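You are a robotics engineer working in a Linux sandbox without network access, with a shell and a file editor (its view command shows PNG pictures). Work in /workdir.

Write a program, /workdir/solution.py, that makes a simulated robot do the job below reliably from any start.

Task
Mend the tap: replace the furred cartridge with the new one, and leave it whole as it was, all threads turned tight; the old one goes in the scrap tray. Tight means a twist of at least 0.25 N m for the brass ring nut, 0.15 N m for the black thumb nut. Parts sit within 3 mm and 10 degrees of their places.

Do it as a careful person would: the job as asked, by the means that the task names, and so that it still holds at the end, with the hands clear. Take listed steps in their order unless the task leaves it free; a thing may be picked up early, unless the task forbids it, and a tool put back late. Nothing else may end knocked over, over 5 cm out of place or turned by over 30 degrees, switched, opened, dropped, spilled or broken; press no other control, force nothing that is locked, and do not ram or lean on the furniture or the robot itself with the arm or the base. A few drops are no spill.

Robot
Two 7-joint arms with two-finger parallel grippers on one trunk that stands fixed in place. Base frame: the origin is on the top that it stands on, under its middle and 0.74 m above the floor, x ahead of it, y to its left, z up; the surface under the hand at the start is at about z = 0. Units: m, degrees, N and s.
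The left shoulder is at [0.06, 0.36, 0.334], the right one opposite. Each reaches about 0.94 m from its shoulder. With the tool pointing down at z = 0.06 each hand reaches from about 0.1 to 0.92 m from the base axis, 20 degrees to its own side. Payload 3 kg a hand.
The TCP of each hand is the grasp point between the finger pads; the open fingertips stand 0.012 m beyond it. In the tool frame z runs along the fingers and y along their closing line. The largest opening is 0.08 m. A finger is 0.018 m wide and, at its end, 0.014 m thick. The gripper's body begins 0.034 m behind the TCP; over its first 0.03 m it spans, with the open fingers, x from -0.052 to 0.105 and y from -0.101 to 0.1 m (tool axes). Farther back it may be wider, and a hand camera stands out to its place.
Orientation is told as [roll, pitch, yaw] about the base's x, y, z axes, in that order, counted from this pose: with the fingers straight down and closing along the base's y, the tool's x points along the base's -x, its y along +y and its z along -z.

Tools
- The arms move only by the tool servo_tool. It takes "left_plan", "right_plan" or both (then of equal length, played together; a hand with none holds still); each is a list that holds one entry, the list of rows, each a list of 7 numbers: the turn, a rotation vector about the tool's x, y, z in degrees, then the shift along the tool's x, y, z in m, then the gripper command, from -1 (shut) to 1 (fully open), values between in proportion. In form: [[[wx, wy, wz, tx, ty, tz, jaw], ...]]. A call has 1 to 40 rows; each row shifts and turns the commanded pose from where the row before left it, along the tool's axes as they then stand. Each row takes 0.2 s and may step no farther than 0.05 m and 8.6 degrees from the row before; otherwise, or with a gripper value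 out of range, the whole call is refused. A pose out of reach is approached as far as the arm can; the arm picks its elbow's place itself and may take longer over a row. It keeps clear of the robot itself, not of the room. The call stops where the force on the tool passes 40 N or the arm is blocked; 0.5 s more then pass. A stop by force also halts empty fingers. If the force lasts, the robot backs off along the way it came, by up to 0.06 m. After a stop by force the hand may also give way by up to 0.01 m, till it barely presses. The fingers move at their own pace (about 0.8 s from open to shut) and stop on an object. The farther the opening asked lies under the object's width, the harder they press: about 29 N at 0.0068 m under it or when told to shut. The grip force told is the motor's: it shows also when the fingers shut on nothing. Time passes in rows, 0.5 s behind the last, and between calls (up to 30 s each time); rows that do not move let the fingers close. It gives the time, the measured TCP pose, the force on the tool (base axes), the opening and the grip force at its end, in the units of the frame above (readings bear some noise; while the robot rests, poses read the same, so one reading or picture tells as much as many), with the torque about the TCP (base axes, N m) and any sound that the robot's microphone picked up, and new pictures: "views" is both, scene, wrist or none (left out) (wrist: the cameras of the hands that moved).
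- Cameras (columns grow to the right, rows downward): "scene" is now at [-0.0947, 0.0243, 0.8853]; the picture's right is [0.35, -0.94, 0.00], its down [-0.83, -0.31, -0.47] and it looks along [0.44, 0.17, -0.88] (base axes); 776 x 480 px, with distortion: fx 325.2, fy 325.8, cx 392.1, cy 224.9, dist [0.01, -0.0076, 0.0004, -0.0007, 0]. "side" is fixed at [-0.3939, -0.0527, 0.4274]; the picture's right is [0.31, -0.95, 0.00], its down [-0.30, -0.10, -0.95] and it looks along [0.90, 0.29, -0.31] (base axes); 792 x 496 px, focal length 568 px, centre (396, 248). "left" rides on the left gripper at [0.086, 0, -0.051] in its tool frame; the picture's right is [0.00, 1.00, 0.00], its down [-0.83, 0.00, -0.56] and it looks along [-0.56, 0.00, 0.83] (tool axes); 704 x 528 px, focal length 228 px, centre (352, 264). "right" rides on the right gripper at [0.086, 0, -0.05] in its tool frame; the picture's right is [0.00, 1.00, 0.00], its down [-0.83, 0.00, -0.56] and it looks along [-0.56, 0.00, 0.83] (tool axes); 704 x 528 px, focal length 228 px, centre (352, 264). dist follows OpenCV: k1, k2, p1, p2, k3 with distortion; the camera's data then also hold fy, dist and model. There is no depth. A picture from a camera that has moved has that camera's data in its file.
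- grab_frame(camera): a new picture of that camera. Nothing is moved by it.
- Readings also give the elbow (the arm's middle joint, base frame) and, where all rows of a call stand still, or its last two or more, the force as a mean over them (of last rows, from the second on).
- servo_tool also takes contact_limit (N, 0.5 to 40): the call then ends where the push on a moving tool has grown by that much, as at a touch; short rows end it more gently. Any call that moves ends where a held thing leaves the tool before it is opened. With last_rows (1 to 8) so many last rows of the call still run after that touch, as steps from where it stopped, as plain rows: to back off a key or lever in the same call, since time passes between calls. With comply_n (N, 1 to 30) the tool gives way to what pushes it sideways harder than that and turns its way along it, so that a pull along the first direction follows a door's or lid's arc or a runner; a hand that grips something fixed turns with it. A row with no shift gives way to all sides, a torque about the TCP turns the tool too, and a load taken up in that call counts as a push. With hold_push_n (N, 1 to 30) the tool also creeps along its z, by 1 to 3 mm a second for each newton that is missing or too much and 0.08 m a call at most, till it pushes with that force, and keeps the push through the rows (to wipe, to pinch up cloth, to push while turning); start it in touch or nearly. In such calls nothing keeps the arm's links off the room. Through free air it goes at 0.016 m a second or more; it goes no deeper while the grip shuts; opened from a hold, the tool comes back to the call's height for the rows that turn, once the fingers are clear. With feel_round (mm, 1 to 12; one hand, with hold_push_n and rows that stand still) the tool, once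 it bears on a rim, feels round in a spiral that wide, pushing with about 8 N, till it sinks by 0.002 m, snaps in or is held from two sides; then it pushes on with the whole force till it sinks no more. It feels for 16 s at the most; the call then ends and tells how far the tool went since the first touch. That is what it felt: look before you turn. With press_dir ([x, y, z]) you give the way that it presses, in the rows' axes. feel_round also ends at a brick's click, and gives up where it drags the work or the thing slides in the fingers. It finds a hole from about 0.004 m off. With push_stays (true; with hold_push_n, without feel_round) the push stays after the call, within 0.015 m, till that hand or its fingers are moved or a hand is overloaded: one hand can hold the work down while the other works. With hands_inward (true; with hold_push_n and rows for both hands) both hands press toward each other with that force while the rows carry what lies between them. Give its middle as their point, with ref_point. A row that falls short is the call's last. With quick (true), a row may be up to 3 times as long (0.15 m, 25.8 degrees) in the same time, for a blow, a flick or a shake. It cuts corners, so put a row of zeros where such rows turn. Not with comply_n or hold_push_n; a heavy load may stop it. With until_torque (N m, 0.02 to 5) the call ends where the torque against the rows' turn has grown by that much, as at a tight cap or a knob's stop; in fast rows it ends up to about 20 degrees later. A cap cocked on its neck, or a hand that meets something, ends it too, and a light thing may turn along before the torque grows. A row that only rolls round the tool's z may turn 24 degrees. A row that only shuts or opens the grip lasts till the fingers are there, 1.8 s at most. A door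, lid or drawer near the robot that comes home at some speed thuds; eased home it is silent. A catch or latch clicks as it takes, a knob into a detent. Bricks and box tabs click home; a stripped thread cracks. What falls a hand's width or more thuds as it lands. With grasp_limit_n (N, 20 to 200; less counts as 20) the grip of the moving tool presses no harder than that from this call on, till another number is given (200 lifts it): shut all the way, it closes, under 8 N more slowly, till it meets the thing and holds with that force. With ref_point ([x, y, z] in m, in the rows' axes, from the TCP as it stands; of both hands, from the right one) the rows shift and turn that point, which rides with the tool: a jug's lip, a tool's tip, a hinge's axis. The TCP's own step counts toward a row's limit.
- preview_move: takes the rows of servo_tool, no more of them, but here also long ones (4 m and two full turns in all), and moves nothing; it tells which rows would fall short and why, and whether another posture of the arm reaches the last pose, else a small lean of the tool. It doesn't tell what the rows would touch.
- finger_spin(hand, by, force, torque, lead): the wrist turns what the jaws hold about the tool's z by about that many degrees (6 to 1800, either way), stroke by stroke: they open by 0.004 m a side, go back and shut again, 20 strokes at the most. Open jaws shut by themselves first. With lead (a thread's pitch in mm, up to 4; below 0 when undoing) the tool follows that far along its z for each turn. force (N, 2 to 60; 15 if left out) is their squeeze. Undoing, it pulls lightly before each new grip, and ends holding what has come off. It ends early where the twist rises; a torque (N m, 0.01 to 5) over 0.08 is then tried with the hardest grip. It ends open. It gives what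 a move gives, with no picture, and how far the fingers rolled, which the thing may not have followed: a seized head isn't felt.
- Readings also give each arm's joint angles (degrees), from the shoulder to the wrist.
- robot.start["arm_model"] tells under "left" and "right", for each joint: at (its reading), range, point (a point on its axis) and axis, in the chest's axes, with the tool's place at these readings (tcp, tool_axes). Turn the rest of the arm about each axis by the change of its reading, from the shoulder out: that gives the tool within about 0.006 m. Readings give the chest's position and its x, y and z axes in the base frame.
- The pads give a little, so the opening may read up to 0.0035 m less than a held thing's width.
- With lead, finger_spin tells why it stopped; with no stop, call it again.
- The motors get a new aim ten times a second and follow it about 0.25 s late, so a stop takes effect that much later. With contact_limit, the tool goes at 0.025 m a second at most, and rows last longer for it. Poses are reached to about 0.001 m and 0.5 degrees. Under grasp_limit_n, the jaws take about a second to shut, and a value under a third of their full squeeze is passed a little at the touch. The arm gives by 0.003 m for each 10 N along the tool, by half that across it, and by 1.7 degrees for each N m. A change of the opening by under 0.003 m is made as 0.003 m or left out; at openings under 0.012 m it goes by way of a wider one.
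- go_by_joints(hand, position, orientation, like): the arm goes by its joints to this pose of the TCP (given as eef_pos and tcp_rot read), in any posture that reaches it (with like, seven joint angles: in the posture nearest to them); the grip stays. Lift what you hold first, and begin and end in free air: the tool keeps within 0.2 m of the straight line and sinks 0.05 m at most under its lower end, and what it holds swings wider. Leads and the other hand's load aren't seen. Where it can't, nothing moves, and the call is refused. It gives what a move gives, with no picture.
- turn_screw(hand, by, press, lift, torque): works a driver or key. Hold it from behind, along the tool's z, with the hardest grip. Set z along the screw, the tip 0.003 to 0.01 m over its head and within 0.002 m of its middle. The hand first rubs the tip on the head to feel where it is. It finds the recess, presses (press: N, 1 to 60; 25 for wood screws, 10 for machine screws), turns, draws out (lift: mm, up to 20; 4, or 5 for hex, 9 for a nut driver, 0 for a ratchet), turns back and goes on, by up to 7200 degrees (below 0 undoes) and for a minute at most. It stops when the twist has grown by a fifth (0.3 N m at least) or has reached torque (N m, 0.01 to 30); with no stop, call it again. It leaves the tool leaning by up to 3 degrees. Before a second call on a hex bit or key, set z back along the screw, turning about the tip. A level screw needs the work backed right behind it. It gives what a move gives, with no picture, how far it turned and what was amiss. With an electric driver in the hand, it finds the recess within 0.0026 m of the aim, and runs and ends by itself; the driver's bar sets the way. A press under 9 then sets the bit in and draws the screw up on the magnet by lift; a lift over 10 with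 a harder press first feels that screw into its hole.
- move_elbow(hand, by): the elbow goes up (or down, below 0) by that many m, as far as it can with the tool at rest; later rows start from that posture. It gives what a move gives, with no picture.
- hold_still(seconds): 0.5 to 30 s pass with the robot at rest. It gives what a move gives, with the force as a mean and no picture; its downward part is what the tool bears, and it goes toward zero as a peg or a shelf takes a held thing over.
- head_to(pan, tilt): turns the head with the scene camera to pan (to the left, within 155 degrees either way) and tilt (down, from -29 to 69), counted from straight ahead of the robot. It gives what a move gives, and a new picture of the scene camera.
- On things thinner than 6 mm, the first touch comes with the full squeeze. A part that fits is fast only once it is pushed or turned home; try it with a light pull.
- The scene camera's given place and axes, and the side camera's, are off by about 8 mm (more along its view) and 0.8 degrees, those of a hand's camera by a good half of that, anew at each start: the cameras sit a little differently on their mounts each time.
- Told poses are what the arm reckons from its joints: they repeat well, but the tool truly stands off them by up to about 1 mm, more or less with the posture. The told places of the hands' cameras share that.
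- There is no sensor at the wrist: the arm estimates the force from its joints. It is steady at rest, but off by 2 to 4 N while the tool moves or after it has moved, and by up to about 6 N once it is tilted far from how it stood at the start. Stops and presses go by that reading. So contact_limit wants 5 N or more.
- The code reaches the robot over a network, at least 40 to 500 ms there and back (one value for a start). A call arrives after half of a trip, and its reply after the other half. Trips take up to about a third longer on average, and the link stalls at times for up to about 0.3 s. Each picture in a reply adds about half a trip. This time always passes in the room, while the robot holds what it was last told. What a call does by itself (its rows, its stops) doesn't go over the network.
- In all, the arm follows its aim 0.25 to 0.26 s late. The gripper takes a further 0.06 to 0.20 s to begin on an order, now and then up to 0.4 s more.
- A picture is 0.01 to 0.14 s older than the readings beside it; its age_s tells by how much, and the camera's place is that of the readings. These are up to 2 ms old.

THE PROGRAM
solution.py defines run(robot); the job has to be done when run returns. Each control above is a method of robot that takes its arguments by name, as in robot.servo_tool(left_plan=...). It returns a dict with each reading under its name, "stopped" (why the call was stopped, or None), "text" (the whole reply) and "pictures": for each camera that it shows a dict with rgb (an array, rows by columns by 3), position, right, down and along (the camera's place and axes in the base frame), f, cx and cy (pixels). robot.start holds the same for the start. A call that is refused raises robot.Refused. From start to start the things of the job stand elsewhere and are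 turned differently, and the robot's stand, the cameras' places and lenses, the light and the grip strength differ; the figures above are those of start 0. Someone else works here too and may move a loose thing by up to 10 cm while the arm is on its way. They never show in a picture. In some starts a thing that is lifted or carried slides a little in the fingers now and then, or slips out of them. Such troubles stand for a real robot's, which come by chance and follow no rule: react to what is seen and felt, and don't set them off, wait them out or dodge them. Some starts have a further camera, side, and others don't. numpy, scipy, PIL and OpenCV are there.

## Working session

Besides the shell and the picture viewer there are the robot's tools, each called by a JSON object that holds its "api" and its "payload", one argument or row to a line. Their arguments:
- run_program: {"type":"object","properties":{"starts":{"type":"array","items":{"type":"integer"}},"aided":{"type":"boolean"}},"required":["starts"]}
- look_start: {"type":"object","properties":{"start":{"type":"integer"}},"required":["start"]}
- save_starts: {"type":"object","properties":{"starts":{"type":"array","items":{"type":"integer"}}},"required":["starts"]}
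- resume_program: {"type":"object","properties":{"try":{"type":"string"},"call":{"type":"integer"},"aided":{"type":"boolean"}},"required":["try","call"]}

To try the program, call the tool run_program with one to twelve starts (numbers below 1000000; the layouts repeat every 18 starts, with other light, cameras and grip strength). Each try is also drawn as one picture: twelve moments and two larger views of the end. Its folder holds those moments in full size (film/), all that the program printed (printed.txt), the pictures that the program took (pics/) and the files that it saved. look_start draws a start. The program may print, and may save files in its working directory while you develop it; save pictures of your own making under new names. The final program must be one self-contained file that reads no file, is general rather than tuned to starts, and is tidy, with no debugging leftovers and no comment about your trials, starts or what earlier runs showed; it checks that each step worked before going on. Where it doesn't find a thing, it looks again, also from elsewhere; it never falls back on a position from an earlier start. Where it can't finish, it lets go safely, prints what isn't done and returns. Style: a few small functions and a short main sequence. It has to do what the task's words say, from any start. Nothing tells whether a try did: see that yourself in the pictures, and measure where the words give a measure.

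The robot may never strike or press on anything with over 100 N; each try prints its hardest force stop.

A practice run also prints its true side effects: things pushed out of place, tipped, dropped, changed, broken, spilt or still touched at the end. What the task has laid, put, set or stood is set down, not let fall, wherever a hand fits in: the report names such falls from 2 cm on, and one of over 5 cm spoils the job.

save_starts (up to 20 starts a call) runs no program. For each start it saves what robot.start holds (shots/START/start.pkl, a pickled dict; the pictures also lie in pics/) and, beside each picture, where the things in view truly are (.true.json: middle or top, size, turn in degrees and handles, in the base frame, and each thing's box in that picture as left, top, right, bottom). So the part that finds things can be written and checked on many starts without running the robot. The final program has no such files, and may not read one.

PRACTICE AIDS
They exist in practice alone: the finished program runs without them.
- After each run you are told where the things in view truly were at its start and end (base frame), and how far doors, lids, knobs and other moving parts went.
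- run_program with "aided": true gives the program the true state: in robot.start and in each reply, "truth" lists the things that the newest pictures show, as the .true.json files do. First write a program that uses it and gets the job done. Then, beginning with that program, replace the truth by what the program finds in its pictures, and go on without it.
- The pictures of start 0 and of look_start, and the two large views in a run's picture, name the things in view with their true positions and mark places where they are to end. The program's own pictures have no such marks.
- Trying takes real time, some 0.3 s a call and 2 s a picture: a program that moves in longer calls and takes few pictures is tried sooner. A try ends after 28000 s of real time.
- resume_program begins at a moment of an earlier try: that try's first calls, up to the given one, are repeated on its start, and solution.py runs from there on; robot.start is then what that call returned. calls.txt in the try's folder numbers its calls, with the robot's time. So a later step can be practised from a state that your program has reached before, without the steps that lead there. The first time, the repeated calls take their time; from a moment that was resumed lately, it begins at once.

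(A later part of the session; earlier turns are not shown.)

```bash
cd /workdir && cat src/e_find.py && cat dev/hook.py
```

```text
# ----------------------------------------------------------------- finding

HIGH = 0.34   # a hand at this height is over everything on the table


class Lookout:
    """Moves the hands about the table, one at a time, and finds things with their cameras."""

    def __init__(self, robot):
        self.robot, self.arms = robot, [Arm(robot, hand) for hand in ("left", "right")]
        self.scene = Scene([arm.shoulder for arm in self.arms])
        self.arm = self.worker = None

    def other(self, arm):
        return self.arms[arm is self.arms[0]]

    def obstacles(self, arm, *without):
        """What an arm has to keep clear of while the other is parked."""
        return np.r_[self.scene.obstacles(*without), self.other(arm).points_at_rest]

    def in_the_way(self):
        """What the working arm has to keep clear of now."""
        other = self.other(self.arm)
        return np.r_[self.scene.obstacles(), other.points(other.read("joint angles"))]

    def go(self, goal):
        self.arm.travel(goal, self.in_the_way())

    def use(self, arm):
        """Park the other arm, and work with this one from now on."""
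        self.arm = self.other(arm)
        if not self.arm.parked:
            self.go(self.arm.parking)
        self.arm = arm
        if not arm.calibrated:
            self.calibrate()

    def look(self):
        arm = self.arm
        screens = [(arm, gripper(arm.gap), arm.pose)]
        if arm.load:
            screens.append((arm.load, arm.load.solids, arm.pose @ arm.grasp))
        picture = self.robot.grab_frame(camera=arm.hand)["pictures"][arm.hand]
        return View(picture, self.scene.things, arm.mount, screens)

    def look_around(self, at, height):
        """Views of a point from three sides, from as near over it and as near that height as the arm can."""
        arm, views, points = self.arm, [], self.in_the_way()
        stations = np.concatenate([grid(at, 0.24, 0.04) + z * Z for z in height + np.arange(-0.12, 0.2, 0.04) if z > 0.11])
        stations = stations[norm((stations - (*at[:2], height)) * (1, 1, 0.5), axis=1).argsort()]
        for roll in (-80, 45, 170)[::1 if arm.read("joint angles")[6] > -45 else -1]:
            for goal in (pose(station, heading(station - arm.shoulder) + arm.side * roll) @ DOWN for station in stations):
                joints = arm.solve(goal)
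                if joints is None or arm.mishaps_near(goal) or not arm.in_free_air(joints, points):
                    continue
                if arm.route(goal, points):
                    self.go(goal)
                    views.append(self.look())
                    break
        return views

    def guess(self, thing, views, middle, radius, step):
        """Rough poses of a thing near a point. A part may be on the table, in the tray or caught on the tap's stem."""
        scene, places, patches = self.scene, grid(middle, radius, step), []
        places = places[scene.from_edge(places) > -0.02]
        if thing in scene.parts:
            places[:, 2] = scene.floor(places)
            by_tray = (abs(apply(inv(scene.tray.pose), places)[:, :2]) < scene.tray.high[:2] + 0.01).all(1)
            patches, places = list(coloured_patches(thing, views, places[by_tray])), places[~by_tray]
            if norm(middle[:2] - scene.tap.pose[:2, 3]) < radius + 0.02:
                patches.append(scene.tap.pose[:3, 3] + np.outer(np.arange(thing.seat, 0.165, 0.002), Z))
        return guesses(thing, views, chain(patches, coloured_patches(thing, views, places)), step, thing.rests)

    def recognise(self, thing, views, middle, radius):
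        """The likeliest pose of a thing near a point, if it is sure enough, or None."""
        found = self.guess(thing, views, middle, radius, thing.size / 20)
        starts = [where for way in (0, 1, 2) for where in [where for where in found if round(tilt(where) / 90) == way][:6]]
        if thing in self.scene.parts:
            starts += [self.scene.settled(thing, fit(thing, start, views, FREE)) for start in starts]
        where, share = likeliest(thing, [start for start in starts if self.scene.has_room(thing, start)], views, FLAT)
        if share and thing in (self.scene.old, self.scene.new):
            where, share = likeliest(thing, [where @ pose(yaw=spin) for spin in YAWS], views, FLAT)
        return self.scene.tidied(thing, where) if share > thing.sure and self.scene.has_room(thing, where) else None

    def head_views(self):
        yield [View(self.robot.start["pictures"]["scene"], self.scene.things)]
        yield [View(self.robot.start["pictures"][arm.hand], self.scene.things) for arm in self.arms]
        for pan in (35, 0, -35):
            yield [View(self.robot.head_to(pan=pan, tilt=60)["pictures"]["scene"], self.scene.things)]

    def survey(self):
        """Find the tap, choose the arm that works on it, and find all else on the table."""
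        scene = self.scene
        whole = scene.whole_tap(scene.parts[:3])
        found = (self.recognise(whole, views, np.array([0.4, 0]), 0.65) for views in self.head_views())
        where = next((where for where in found if where is not None), None)
        if where is None:
            raise GiveUp("the tap is not to be seen")
        scene.place_tap(where, scene.parts[:5])
        self.worker = min(self.arms, key=lambda arm: norm(where[:3, 3] - arm.shoulder))
        self.use(self.worker)
        for arm in self.arms:
            arm.choose_parking((0.62, 0.56, 0.5), scene.obstacles())
        self.use(self.worker)
        self.find_missing(where[:3, 3])

    def find_missing(self, near):
        for thing in [self.scene.tray] + self.scene.parts:
            if thing.pose is None:
                self.search(thing, near)

    def find_leaflet(self, views, near):
        for views in chain([views], self.head_views()):
            self.scene.leaflet.pose = self.recognise(self.scene.leaflet, views, near, 0.6)
            if self.scene.leaflet.pose is not None:
                return
        raise GiveUp("the leaflet, which the hands must keep clear of, is not to be seen")

    def calibrate(self):
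        """Correct the camera's told place by the tap, seen from all sides. The worker also maps the table."""
        arm, scene = self.arm, self.scene
        stack, at = scene.stack(), scene.tap.pose[:3, 3]
        whole, views = scene.whole_tap(stack), []
        for height in (HIGH, 0.21):
            views += self.look_around(at, height)
            if scene.leaflet.pose is None:
                self.find_leaflet(views, at)
        step = whole.size / 40
        patches = coloured_patches(whole, views, grid(at, 0.05, step))
        starts = guesses(whole, views, patches, step, [pose(yaw=heading(scene.tap.pose[:3, 0]))])
        where = fit(whole, (starts + [scene.tap.pose])[0], views, FLAT, (0.003, 0.003, 0.005) + (0.005,) * 3,
                    reaches=(20, 16, 12, 8, 6, 4, 3, 2, 2))
        if evidence(whole, where, views)[1] < whole.sure:
            raise Retry("the tap is not seen well enough")
        arm.mount, arm.calibrated = inv(views[0].told) @ views[0].pose, True
        if arm is self.worker:
            scene.place_tap(where, stack)
            points = grid(at, 0.8, 0.02)
            scene.map_table(points, np.any([view.sees(points) & (view.shows("table", points, 2) > 0.3) for view in views], 0))

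    def confirm(self, thing):
        """Take one picture; if the thing is about where it should be, set its pose right."""
        leeway = ON_STEM if self.scene.on_tap(thing.pose) else FLAT
        where, share = measure(thing, thing.pose, [self.look()], leeway)
        thing.pose = self.scene.tidied(thing, where) if share > thing.sure else None
        return thing.pose is not None

    def is_bare(self, at, radius):
        """Take one picture; tell whether nothing has been put on the table round a point."""
        view, points = self.look(), grid(at, radius, 0.004)
        return (view.shows("table", points[view.sees(points)], 2) < 0.1).sum() < 18

    def inspect(self, thing, at):
        """Look closely at a place; tell whether the thing lies there, in whatever way."""
        thing.pose = None
        views = self.look_around(at, at[2] + max(0.12, thing.high[2] + 0.07))
        thing.pose = self.recognise(thing, views, at, 0.02 + thing.size / 2)
        return thing.pose is not None

    def search(self, thing, near):
        """Look for a thing from high up, first around a point and then from other places."""
        thing.pose = None
        others = [spot for spot in grid(near, 0.6, 0.2) if cdist([spot], self.scene.table).min() < 0.05]
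        for station in [near] + sorted(others, key=lambda spot: norm(spot - near))[1:]:
            if not self.arm.load:
                self.use(self.worker if norm(station - self.worker.shoulder) < 0.85 else self.other(self.worker))
            views = self.look_around(station, HIGH)
            starts = self.guess(thing, views, station, 0.4, thing.size / 12)
            leads = [fit(thing, start, views, FLAT, reaches=(5, 3, 2, 2)) for start in distinct(starts, thing.size / 8)[:20]]
            for lead in distinct(sorted(leads, key=lambda lead: -evidence(thing, lead, views)[0]), thing.size / 2)[:3]:
                if self.inspect(thing, lead[:3, 3]):
                    return
        raise GiveUp(f"the {thing.name} is not to be found")

    def find(self, thing, near):
        if not self.inspect(thing, near):
            self.search(thing, near)

    def check_on(self, thing):
        """Make sure where a thing is that should be under the hand; tell whether it was there."""
        expected = thing.pose
        if not self.confirm(thing):
            self.find(thing, expected[:3, 3])
        return apart(thing.pose, expected) < 0.01 and turned(thing.pose, expected) < 15

    def check_grasp(self):
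        """Look whether the load has slid in the fingers, and note how it sits then. One picture tells little along its view."""
        arm, view = self.arm, self.look()
        expected = arm.pose @ arm.grasp
        where, share = measure(arm.load, expected, [view], IN_HAND, axes=arm.pose)
        ray = expected[:3, 3] - view.pose[:3, 3]
        if tilt(inv(expected) @ where) > 4:
            arm.grasp = inv(arm.pose) @ where
            raise Retry(f"the {arm.load.name} turned in the fingers")
        if norm(np.cross(where[:3, 3] - expected[:3, 3], ray / norm(ray))) > 0.0018:
            arm.grasp = inv(arm.pose) @ twist((where - expected)[:3, 3]) @ expected


# ---- development log (not part of the final program)
import json as _json, sys as _sys, time as _time, pickle as _pickle, builtins as _b
_LOG = open('log.txt', 'w'); _STATE = {'n': 0, 'truth': {}, 'depth': 0, 't': 0}
_NAMES = {'cartridge': 'new cartridge', 'mixer scrap': 'scrap tray'}
def _log(*a): _b.print('%5.0f' % _STATE['t'], ' ' * _STATE['depth'], *a, file=_LOG, flush=True)
def print(*a): _b.print('%.0f' % _STATE['t'], *a, flush=True); _log('!!!', *a)
def _fmt(v):
    if isinstance(v, Thing): return v.name + ('' if v.pose is None else '@' + _fmt(v.pose))
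    if isinstance(v, Arm): return v.hand
    if isinstance(v, np.ndarray) and v.shape == (4, 4):
        t = tilt(v); t = 180 - t if t > 90 and _STATE.get('tool') else t
        return '(%.1f %.1f %.1f y%.0f t%.0f)' % (*v[:3, 3] * 1000, heading(v[:3, 0]), t)
    if isinstance(v, np.ndarray) and v.shape == (3,): return str((v * 1000).round().astype(int).tolist())
    if isinstance(v, (list, tuple)): return '[%s]' % ' '.join(map(_fmt, v)) if len(v) < 4 else '[%d]' % len(v)
    if isinstance(v, float): return '%.4g' % v
    return type(v).__name__ if isinstance(v, View) else getattr(v, '__name__', str(v))
def _truth(thing):
    t = _STATE['truth'].get(getattr(thing, 'name', None))
    return '' if not t else 'TRUE %s z%s y%s t%s' % (t.get('centre') or t.get('top'), t.get('foot_top_z'), t.get('yaw'), t.get('tilt'))
def _trace(cls, name):
    f = getattr(cls, name)
    def g(self, *a, **k):
        if name not in ('confirm', 'recognise', 'check_grasp'): _log(name, *map(_fmt, a))
        _STATE['depth'] += 1; c = _time.process_time()
        try: r = f(self, *a, **k)
        finally: _STATE['depth'] -= 1
        if name in ('confirm', 'recognise', 'any_grip', 'meeting', 'calibrate', 'placing'):
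            _log('=', name, _fmt(a[0]) if a else _fmt(self.arm.mount), '' if name == 'confirm' else _fmt(r), 'share %.2f' % _STATE.get('share', 0), _truth(a[0]) if a else '', 'cpu %.1f' % (_time.process_time() - c))
        return r
    g.__name__ = name; setattr(cls, name, g)
for _n in 'survey calibrate search inspect confirm recognise take put relay drag make_room find any_grip meeting hand_over recover take_off scrap fit_on insert unscrew tighten'.split(): _trace(Fitter, _n)
_likeliest = likeliest
def likeliest(*a, **k):
    r = _likeliest(*a, **k); _STATE['share'], _STATE['fit'] = r[1], r[0]; return r
_grasp = Fitter.check_grasp
def _check(self):
    e = self.arm.pose @ self.arm.grasp
    try: _grasp(self)
    finally: _log('= grasp', (inv(self.arm.pose)[:3, :3] @ (_STATE['fit'] - e)[:3, 3] * 1000).round(1), 'tilt %.1f turn %.1f share %.2f' % (tilt(inv(e) @ _STATE['fit']), turned(e, _STATE['fit']), _STATE['share']), _fmt(e), _truth(self.arm.load))
Fitter.check_grasp = _check
def _bare(self, at, radius):
    view, points = self.look(), grid(at, radius, 0.004); n = (view.shows("table", points[view.sees(points)], 2) < 0.1).sum()
    _log('= bare', n, _fmt(at)); return n < 18
Fitter.is_bare = _bare
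_call = Arm.call
def _logged(self, tool, **o):
    try: return _call(self, tool, **o)
    finally:
        r = self.reply; _STATE['t'] = r['t']; _STATE['tool'] = True
        heard = [l for l in r['text'].split('\n') if l.startswith(('heard', 'fingers rolled'))]
        kind = 'joints' if tool == 'go_by_joints' else 'spin' if tool == 'finger_spin' else 'feel' if 'feel_round' in o else 'creep' if 'contact_limit' in o else 'rows'
        _log('.', self.hand[0], kind, _fmt(self.pose), 'gap %.1f' % (1000 * self.gap), 'F', r[self.hand + '_contact_force'], 'q', self.read('joint angles').round().astype(int).tolist(), ('like %s' % np.round(o['like']).astype(int).tolist()) if 'like' in o else '', (r['stopped'] or '')[:90], heard or '')
        _STATE['tool'] = False
Arm.call = _logged
_look = Fitter.look
def _looked(self):
    grab = self.robot.grab_frame; got = {}
    class R:
        def grab_frame(_, **k): got.update(grab(**k)); return got
    robot, self.robot = self.robot, R()
    try: view = _look(self)
    finally: self.robot = robot
    pic = got['pictures'][self.arm.hand]; _STATE['n'] += 1; name = 'v%03d' % _STATE['n']
    _STATE['truth'].update({_NAMES.get(t['name'], t['name']): t for t in got.get('truth', [])})
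    cv2.imwrite(name + '.png', pic['rgb'][:, :, ::-1])
    _json.dump({**{k: np.asarray(v).tolist() for k, v in pic.items() if k != 'rgb'}, 'tool': self.arm.pose.tolist(), 'gap': self.arm.gap, 'truth': got.get('truth', []), 'mount': self.arm.mount.tolist(), 'hand': self.arm.hand,
                'scene': [None if t.pose is None else t.pose.tolist() for t in self.scene.things], 'load': self.arm.load and self.arm.load.name, 'grasp': self.arm.grasp.tolist() if self.arm.load else None}, open(name + '.json', 'w'))
    _log('look', name); return view
Fitter.look = _looked
```

```bash
cd /workdir && cat src/a_geometry.py src/b_things.py
```

```text
"""Mend the tap: strip it, swap the cartridge and build it up again."""
from contextlib import suppress
from itertools import accumulate, chain, islice, product

import cv2
import numpy as np
from numpy.linalg import inv, norm
from scipy.spatial import ConvexHull, KDTree
from scipy.spatial.distance import cdist
from scipy.spatial.transform import Rotation

DOWN = np.diag([-1.0, 1.0, -1.0, 1.0])
TILTS = sorted(range(-55, 56, 5), key=abs)
YAWS = np.arange(0, 360, 18)


class Retry(Exception):
    """A step went wrong in a way that another go may mend."""


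class GiveUp(Exception):
    """The job can't be finished."""


# ---------------------------------------------------------------- geometry

def twist(shift, turn=(0, 0, 0)):
    result = np.eye(4)
    result[:3, :3] = cv2.Rodrigues(np.asarray(turn, float))[0]
    result[:3, 3] = shift
    return result


def pose(at=(0, 0, 0), yaw=0.0, pitch=0.0, roll=0.0):
    result = twist(at)
    result[:3, :3] = Rotation.from_euler("xyz", [roll, pitch, yaw], degrees=True).as_matrix()
    return result


def turn_of(transform):
    return cv2.Rodrigues(transform[:3, :3])[0].ravel()


def apply(transform, points):
    return points @ transform[:3, :3].T + transform[:3, 3]


def raised(transform, by):
    return twist((0, 0, by)) @ transform


def heading(vector):
    return np.degrees(np.arctan2(vector[1], vector[0]))


def tilt(transform):
    return np.degrees(np.arccos(transform[2, 2].clip(-1, 1)))


def apart(a, b):
    return norm(a[:3, 3] - b[:3, 3])


def turned(a, b):
    return np.degrees(norm(turn_of(inv(a) @ b)))


def between(start, goal, share):
    step = inv(start) @ goal
    return start @ twist(step[:3, 3] * share, turn_of(step) * share)


def bottom(transform, points):
    return apply(transform, points)[:, 2].min()


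def grid(middle, radius, step):
    """Points on the table within a circle."""
    ticks = np.arange(-int(radius / step), int(radius / step) + 1) * step
    points = np.stack(np.meshgrid(ticks, ticks, [0.0]), -1).reshape(-1, 3)
    return points[norm(points, axis=1) <= radius] + [middle[0], middle[1], 0]


def box_distance(points, low, high):
    """How near the points come to a box."""
    outside = points - points.clip(low, high)
    return np.sqrt(np.einsum("pk,pk->p", outside, outside).min(initial=1.0))


class Solid:
    """A convex piece of a thing, with sample points on its edges and faces. It may be open at its top (1) or foot (-1)."""

    def __init__(self, corners_mm, colour="", mouth=0):
        self.corners, self.colour, self.mouth = np.array(corners_mm, float) / 1000, colour, mouth
        hull = ConvexHull(self.corners)
        normals = hull.equations[:, :3]
        spacing = max(0.002, np.ptp(self.corners, axis=0).max() / 50)
        edges, skin = [], []
        for face, (triangle, neighbours) in enumerate(zip(hull.simplices, hull.neighbors)):
            for opposite, other in enumerate(neighbours):
                if other > face and normals[face] @ normals[other] < 0.9999:
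                    a, b = self.corners[np.delete(triangle, opposite)]
                    count = max(1, round(norm(b - a) / spacing))
                    along = (b - a) / count * np.sign(np.cross(normals[face], normals[other]) @ (b - a))
                    edges += [[a + (b - a) * (k + 0.5) / count, along, normals[face], normals[other]]
                              for k in range(count)]
            a, b, c = self.corners[triangle]
            count = int(max(norm(b - a), norm(c - a)) / spacing / 2) + 1
            skin += [a + ((b - a) * i + (c - a) * j) / count for i in range(count + 1) for j in range(count + 1 - i)]
        self.planes = np.unique(hull.equations.round(7), axis=0)
        self.edges, self.skin = np.array(edges), np.array(skin)

    def hides(self, eye, points):
        room = -(self.planes[:, :3] @ eye + self.planes[:, 3]) - 0.0003
        rate = (points - eye) @ self.planes[:, :3].T + 1e-12
        entries, leaves = np.where(rate < 0, room / rate, 0), np.where(rate > 0, room / rate, 1).min(1)
        seen_inside = (self.planes[entries.argmax(1), 2] * self.mouth > 0.99) & (leaves > 0.99)
        return (entries.max(1) < leaves.clip(max=1)) & ~seen_inside


def lathe(profile, colour="", mouth=0):
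    angles = np.radians(np.arange(0, 360, 10))
    return Solid([(r * np.cos(a), r * np.sin(a), z) for r, z in profile for a in angles], colour, mouth)


def hole(radius, z):
    """The rim of a hole, as a disc too thin to hide anything."""
    return lathe([(radius, z - 0.1), (radius, z + 0.1)])


def block(xs, ys, zs, colour=""):
    return Solid([(x, y, z) for x in xs for y in ys for z in zs], colour)


# ------------------------------------------------------------------ things

# In the tool's frame: boxes for the gripper's body and the camera's bar, and for a finger counted from its pad.
BODY = np.array([[(-0.03, -0.103, -0.11), (0.03, 0.103, -0.034)], [(-0.053, -0.03, -0.1), (0.106, 0.03, -0.042)]])
FINGER = np.array([[(-0.01, 0, -0.005), (0.01, 0.015, 0.012)], [(-0.011, 0, -0.034), (0.011, 0.027, -0.005)]])
BODY_CORNERS = np.array([(x, y, z) for box in BODY for x in box[:, 0] for y in box[:, 1] for z in box[:, 2]])
FINGERTIPS = np.array([(-0.009, 0, 0.012), (0.009, 0, 0.012)])
X, Y, Z = np.eye(3)


def opening(width):
    return min(width + 0.022, 0.08)


def finger_distance(points, gap):
    folded = np.c_[points[:, 0], abs(points[:, 1]) - gap / 2, points[:, 2]]
    return min(box_distance(folded, *box) for box in FINGER)


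def hand_distance(points, gap):
    return min(finger_distance(points, gap), *(box_distance(points, *box) for box in BODY))


def hand_points(gap):
    boxes = [*BODY] + [(box + Y * gap / 2) * (1, side, 1) for box in FINGER for side in (1, -1)]
    return np.concatenate([np.stack(np.meshgrid(*np.linspace(*box, 8).T), -1).reshape(-1, 3) for box in boxes])


class Thing:
    """A rigid thing. Its origin is the middle of its foot; its first solid has its main colour.

    rests: the (pitch, spin) angles that it may lie at; yaws: the headings that look different
    sure: the share of its outline that has to be found in the pictures
    """

    def __init__(self, name, solids, rests=((0, 0),), yaws=range(0, 360, 15), sure=0.42):
        self.name, self.solids, self.sure, self.pieces, self.pose = name, solids, sure, [self], None
        self.edges = np.concatenate([solid.edges for solid in solids])
        self.colours = np.concatenate([[solid.colour] * len(solid.edges) for solid in solids])
        self.corners = np.concatenate([solid.corners for solid in solids])
        self.low, self.high = self.corners.min(0), self.corners.max(0)
        self.size = norm(self.high - self.low)
        skin = np.concatenate([solid.skin for solid in solids])
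        self.points = skin[np.unique(np.round(skin / max(0.005, self.size / 40)), axis=0, return_index=True)[1]]
        self.rests = [self.resting(pose(yaw=yaw, pitch=pitch) @ pose(yaw=spin))
                      for pitch, spin in rests for yaw in (range(0, 360, 15) if pitch % 180 else yaws)]

    def resting(self, where):
        """The pose raised or lowered so that the thing just touches the table."""
        return raised(where, -bottom(where, self.corners))

    def middle(self, where):
        return apply(where, (self.low + self.high) / 2)


class Part(Thing):
    """A part of the tap.

    handles: what the jaws may take, as (middle, closing line or None if round, width); the first is for mounting
    hold: height of the TCP over its foot for mounting; sides: tool headings for that, if it isn't round
    seat: height of its foot on the tap; bears: how far over that its thread or snap begins
    """

    def __init__(self, name, solids, rests, handles, hold, seat, bears=0.0, sides=(), pitch=0.0, torque=0.0, push=18,
                 sure=0.42):
        super().__init__(name, solids, rests, range(0, 360, 15) if sides else [0], sure)
        self.handles, self.hold, self.sides, self.width = handles, hold, sides, handles[0][2]
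        self.seat, self.bears, self.pitch, self.torque, self.push = seat, bears, pitch, torque, push

    def square_grips(self):
        """The poses, in its own frame, of a tool that holds it for mounting."""
        return [pose((0, 0, self.hold), side) @ DOWN for side in self.sides or YAWS]

    def counter_grips(self, grasp, width):
        """The square grips that a second hand has room for."""
        hand, across = apply(inv(grasp), hand_points(width)), heading(inv(grasp)[:3, 1])
        grips = [pose((0, 0, self.hold), side) @ DOWN for side in self.sides or (across, across + 180)]
        return [grip for grip in grips if hand_distance(apply(inv(grip), hand), opening(self.width)) > 0.003]

    def grips(self):
        """All tool poses that take it as it lies, each with the width between the pads."""
        for middle, line, width in self.handles:
            if line is None:
                level = abs(self.pose[2, 2]) > 0.96
                yaws = heading(self.pose[:3, 0]) + np.arange(0, 360, 10) if level else heading(self.pose[:3, 2]) + np.array([0, 180])
            else:
                line = self.pose[:3, :3] @ line
                yaws = heading(line) + np.array([90, 270]) if abs(line[2]) < 0.5 else []
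            for tool in (pose(apply(self.pose, np.array(middle)), yaw, pitch) @ DOWN for yaw in yaws for pitch in TILTS):
                tool = raised(tool, max(0, bottom(self.pose, self.corners) + 0.002 - bottom(tool, FINGERTIPS)))
                local = apply(inv(tool) @ self.pose, self.points)
                if local[:, 2].min() > -0.032 and finger_distance(local, width + 0.008) > 0:
                    yield tool, width


def cartridge(name, body, stem):
    solids = [lathe([(17.5, 0), (17.5, 34.6)], body), lathe([(12, 34.6), (12, 46.5)], body),
              block((-2.5, 2.5), (-20.3, -16), (12, 28), "beige"),
              block((-4.5, 4.5), (-4.5, 4.5), (46.5, 66.8), stem), lathe([(2.9, 66.8), (2.9, 77), (1.8, 78.4)], stem)]
    handles = [((0, 0, 0.064), X, 0.009), ((0, 0, 0.064), Y, 0.009), ((0, 0, 0.02), None, 0.035)]
    return Part(name, solids, [(0, 0), (90, 0)], handles, hold=0.063, seat=0.078, sides=(90, 0, 180, 270), sure=0.35)


def tap_parts():
    """The parts in the order that they come off, and the new cartridge."""
    disc = [(0, 0), (180, 0), (90, 0)]
    knob = Part("black thumb nut", [lathe([(12.3, 0), (12.3, 14), (8, 16), (2, 17)], "black"), hole(3.1, 0)], disc,
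                [((0, 0, 0.008), None, 0.024)], hold=0.0145, seat=0.150, bears=0.0033, pitch=0.001, torque=0.18)
    lever = Part("mixer lever", [lathe([(19, 0), (19, 17.8), (16, 21)], "chrome"),
                                 block((0, 79.2), (-7.3, 7.3), (9, 15.7), "chrome"),
                                 hole(3.4, 21), block((-4.8, 4.8), (-4.8, 4.8), (-0.1, 0.1))],
                 [(0, 0), (180, 0), (90, 82), (90, -82)],
                 [((0, 0, 0.0105), None, 0.038), ((0, 0, 0.0105), Z, 0.021), ((0.05, 0, 0.012), Y, 0.0146),
                  ((0.064, 0, 0.012), Z, 0.007)], hold=0.014, seat=0.129, sides=(180, 0), push=8)
    cover = Part("chrome cover", [lathe([(27.7, 0), (27.7, 23.8), (24, 27.8)], "chrome", -1), hole(12.8, 27.8),
                                  hole(25.5, 0)], disc, [((0, 0, 0.013), None, 0.055)], hold=0.0265, seat=0.098, bears=0.0015)
    ring = Part("brass ring nut", [lathe([(24.2, 0), (24.2, 16.2)], "brass", -1), hole(12.8, 16.6), hole(20.5, 0)], disc,
                [((0, 0, 0.008), None, 0.048)], hold=0.019, seat=0.102, bears=0.005, pitch=0.0015, torque=0.28)
    return [knob, lever, cover, ring, cartridge("furred cartridge", "beige", ""), cartridge("new cartridge", "blue", "brass")]


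def gripper(gap):
    """What of the gripper its camera sees, in the tool's frame."""
    outlines = [(0.7, 10.4), (15, 10.4), (0.7, -4.6), (15, -4.6)], [(9, -4.6), (20, -4.6), (12, -40), (28, -40)]
    return [Solid([(x, side * (500 * gap + y), z) for x in (-10, 10) for y, z in outline])
            for outline in outlines for side in (1, -1)] + [block((-26, 26), (-101, 101), (-100, -36))]


def robot_bodies(shoulders):
    poles = [Solid([(20 + x - 0.17 * z, y, z) for x in (-half, half) for y in (-half, half) for z in heights])
             for half, heights in ((11, (110, 320)), (40, (320, 700)))]
    mast = Thing("mast", [lathe([(50, 0), (50, 60)]), block((-100, 76), (-30, 30), (60, 110))] + poles)
    mast.pose = pose()
    bases = [Thing("base", [lathe([(100, 0), (95, 300)])]) for _ in shoulders]
    for base, shoulder in zip(bases, shoulders):
        base.pose = pose((*shoulder[:2], 0))
    return [mast] + bases


class Scene:
    """What stands where. A thing has no pose while it is held or lost."""

    def __init__(self, shoulders):
        screws = [Solid(hole(4, 18.8).corners * 1000 + (x, y, 0)) for x in (-48, 48) for y in (-38, 38)]
        self.tap = Thing("tap", [block((-60, 60), (-50, 50), (0, 18), "wood"), lathe([(27.7, 18), (27.7, 98)]),
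                                 block((0, 140), (-12.7, 12.7), (50, 62.5), "chrome"),
                                 lathe([(19.5, 98), (19.5, 109)])] + screws)
        rim = [(x * (50 + 10 * np.cos(a)), y * (40 + 10 * np.sin(a)), z) for a in np.radians([0, 22, 45, 68, 90])
               for x in (1, -1) for y in (1, -1) for z in (0, 29)]
        self.tray = Thing("scrap tray", [Solid(rim, "yellow", 1)], yaws=range(0, 180, 15))
        self.tray.points = self.tray.points[(abs(self.tray.points[:, :2]) > (0.054, 0.044)).any(1)]
        self.leaflet = Thing("leaflet", [Solid([(x, y, z) for x in (-210, 210) for y, z in ((-96, 0), (38, 265), (96, 0))],
                                               "white")], yaws=range(0, 360, 10), sure=0.25)
        self.parts = self.knob, self.lever, self.cover, self.ring, self.old, self.new = tap_parts()
        slope = Solid([(x - 0.5 * z, y, 450 + z) for x in (0, 0.1) for y in (-900, 900) for z in (0, 650)])
        self.wall = Thing("wall", [block((0, 0.1), (-900, 900), (0, 450)), slope], yaws=[0])
        self.things = [self.tap, self.tray, self.leaflet, self.wall] + self.parts + robot_bodies(shoulders)
        self.table, self.sides = None, np.array([(0, 0, -1.0)])

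    def map_table(self, points, bare):
        """Note the places with bare table around them, the table's sides, and the sloping wall behind the leaflet."""
        room = KDTree(points[~bare]).query(points)[0]
        self.table = points[room > 0.06]
        self.sides = ConvexHull(cv2.boxPoints(cv2.minAreaRect(np.float32(points[room > 0.025, :2])))).equations
        back = self.sides[np.argmax(self.sides @ (*self.leaflet.pose[:2, 3], 1))]
        self.wall.pose = pose(yaw=heading(back)) @ twist(-back[2] * X)

    def from_edge(self, places):
        return -(places[:, :2] @ self.sides[:, :2].T + self.sides[:, 2]).max(1)

    def seat(self, part):
        return raised(self.tap.pose, part.seat)

    def place_tap(self, where, parts):
        self.tap.pose = where
        for part in parts:
            part.pose = self.seat(part)

    def on_tap(self, where):
        return norm(where[:2, 3] - self.tap.pose[:2, 3]) < 0.015 and where[2, 3] > 0.06 and tilt(where) < 45

    def has_room(self, thing, where):
        """A part can't be inside the tap's body."""
        points = apply(inv(self.tap.pose) @ where, thing.points) if thing in self.parts and not self.on_tap(where) else Z[None]
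        return not ((norm(points[:, :2], axis=1) < 0.024) & (points[:, 2] < 0.095)).any()

    def in_tray(self, part):
        return (abs(apply(inv(self.tray.pose) @ part.pose, part.corners)[:, :2]) < self.tray.high[:2]).all()

    def stack(self):
        return [part for part in self.parts if part.pose is not None and self.on_tap(part.pose)]

    def whole_tap(self, parts):
        """The tap with these parts on their seats, as one thing."""
        whole = Thing("tap", self.tap.solids + [Solid((solid.corners + (0, 0, part.seat)) * 1000, solid.colour)
                                                for part in parts for solid in part.solids])
        whole.pieces = [self.tap] + parts
        return whole

    def obstacles(self, *without):
        return np.concatenate([apply(thing.pose, thing.points) for thing in self.things
                               if thing.pose is not None and thing not in without])

    def floor(self, places):
        """The height of what a part would lie on: the table, the tap's plate or the tray."""
        return sum(height * (abs(apply(inv(thing.pose), places)[..., :2]) < (0.06, 0.05)).all(-1)
                   for thing, height in ((self.tap, 0.018), (self.tray, 0.004)) if thing.pose is not None)

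    def settled(self, part, where):
        """A measured pose, set level if it is nearly so, and set down on what it is near."""
        if abs(where[2, 2]) > 0.99:
            where = pose(where[:3, 3], heading(where[:3, 0]), roll=180 * (where[2, 2] < 0))
        foot, floor = bottom(where, part.corners), self.floor(part.middle(where))
        return where if foot > floor + 0.01 else raised(part.resting(where), floor * (foot > floor - 0.009))

    def tidied(self, thing, where):
        """A measured pose as it is worked with: round parts all face one way, and parts on the tap count as level."""
        if thing not in self.parts:
            return where
        where = self.settled(thing, where)
        if self.on_tap(where):
            x, y, z = apply(where, thing.hold * Z)
            centred = norm(self.tap.pose[:2, 3] - (x, y)) < 0.003
            where = pose((*(self.tap.pose[:2, 3] if centred else (x, y)), z - thing.hold), heading(where[:3, 0]))
        if not thing.sides and abs(where[2, 2]) > 0.99:
            return pose(where[:3, 3], heading(self.tap.pose[:3, 0]), roll=tilt(where))
        return where
```

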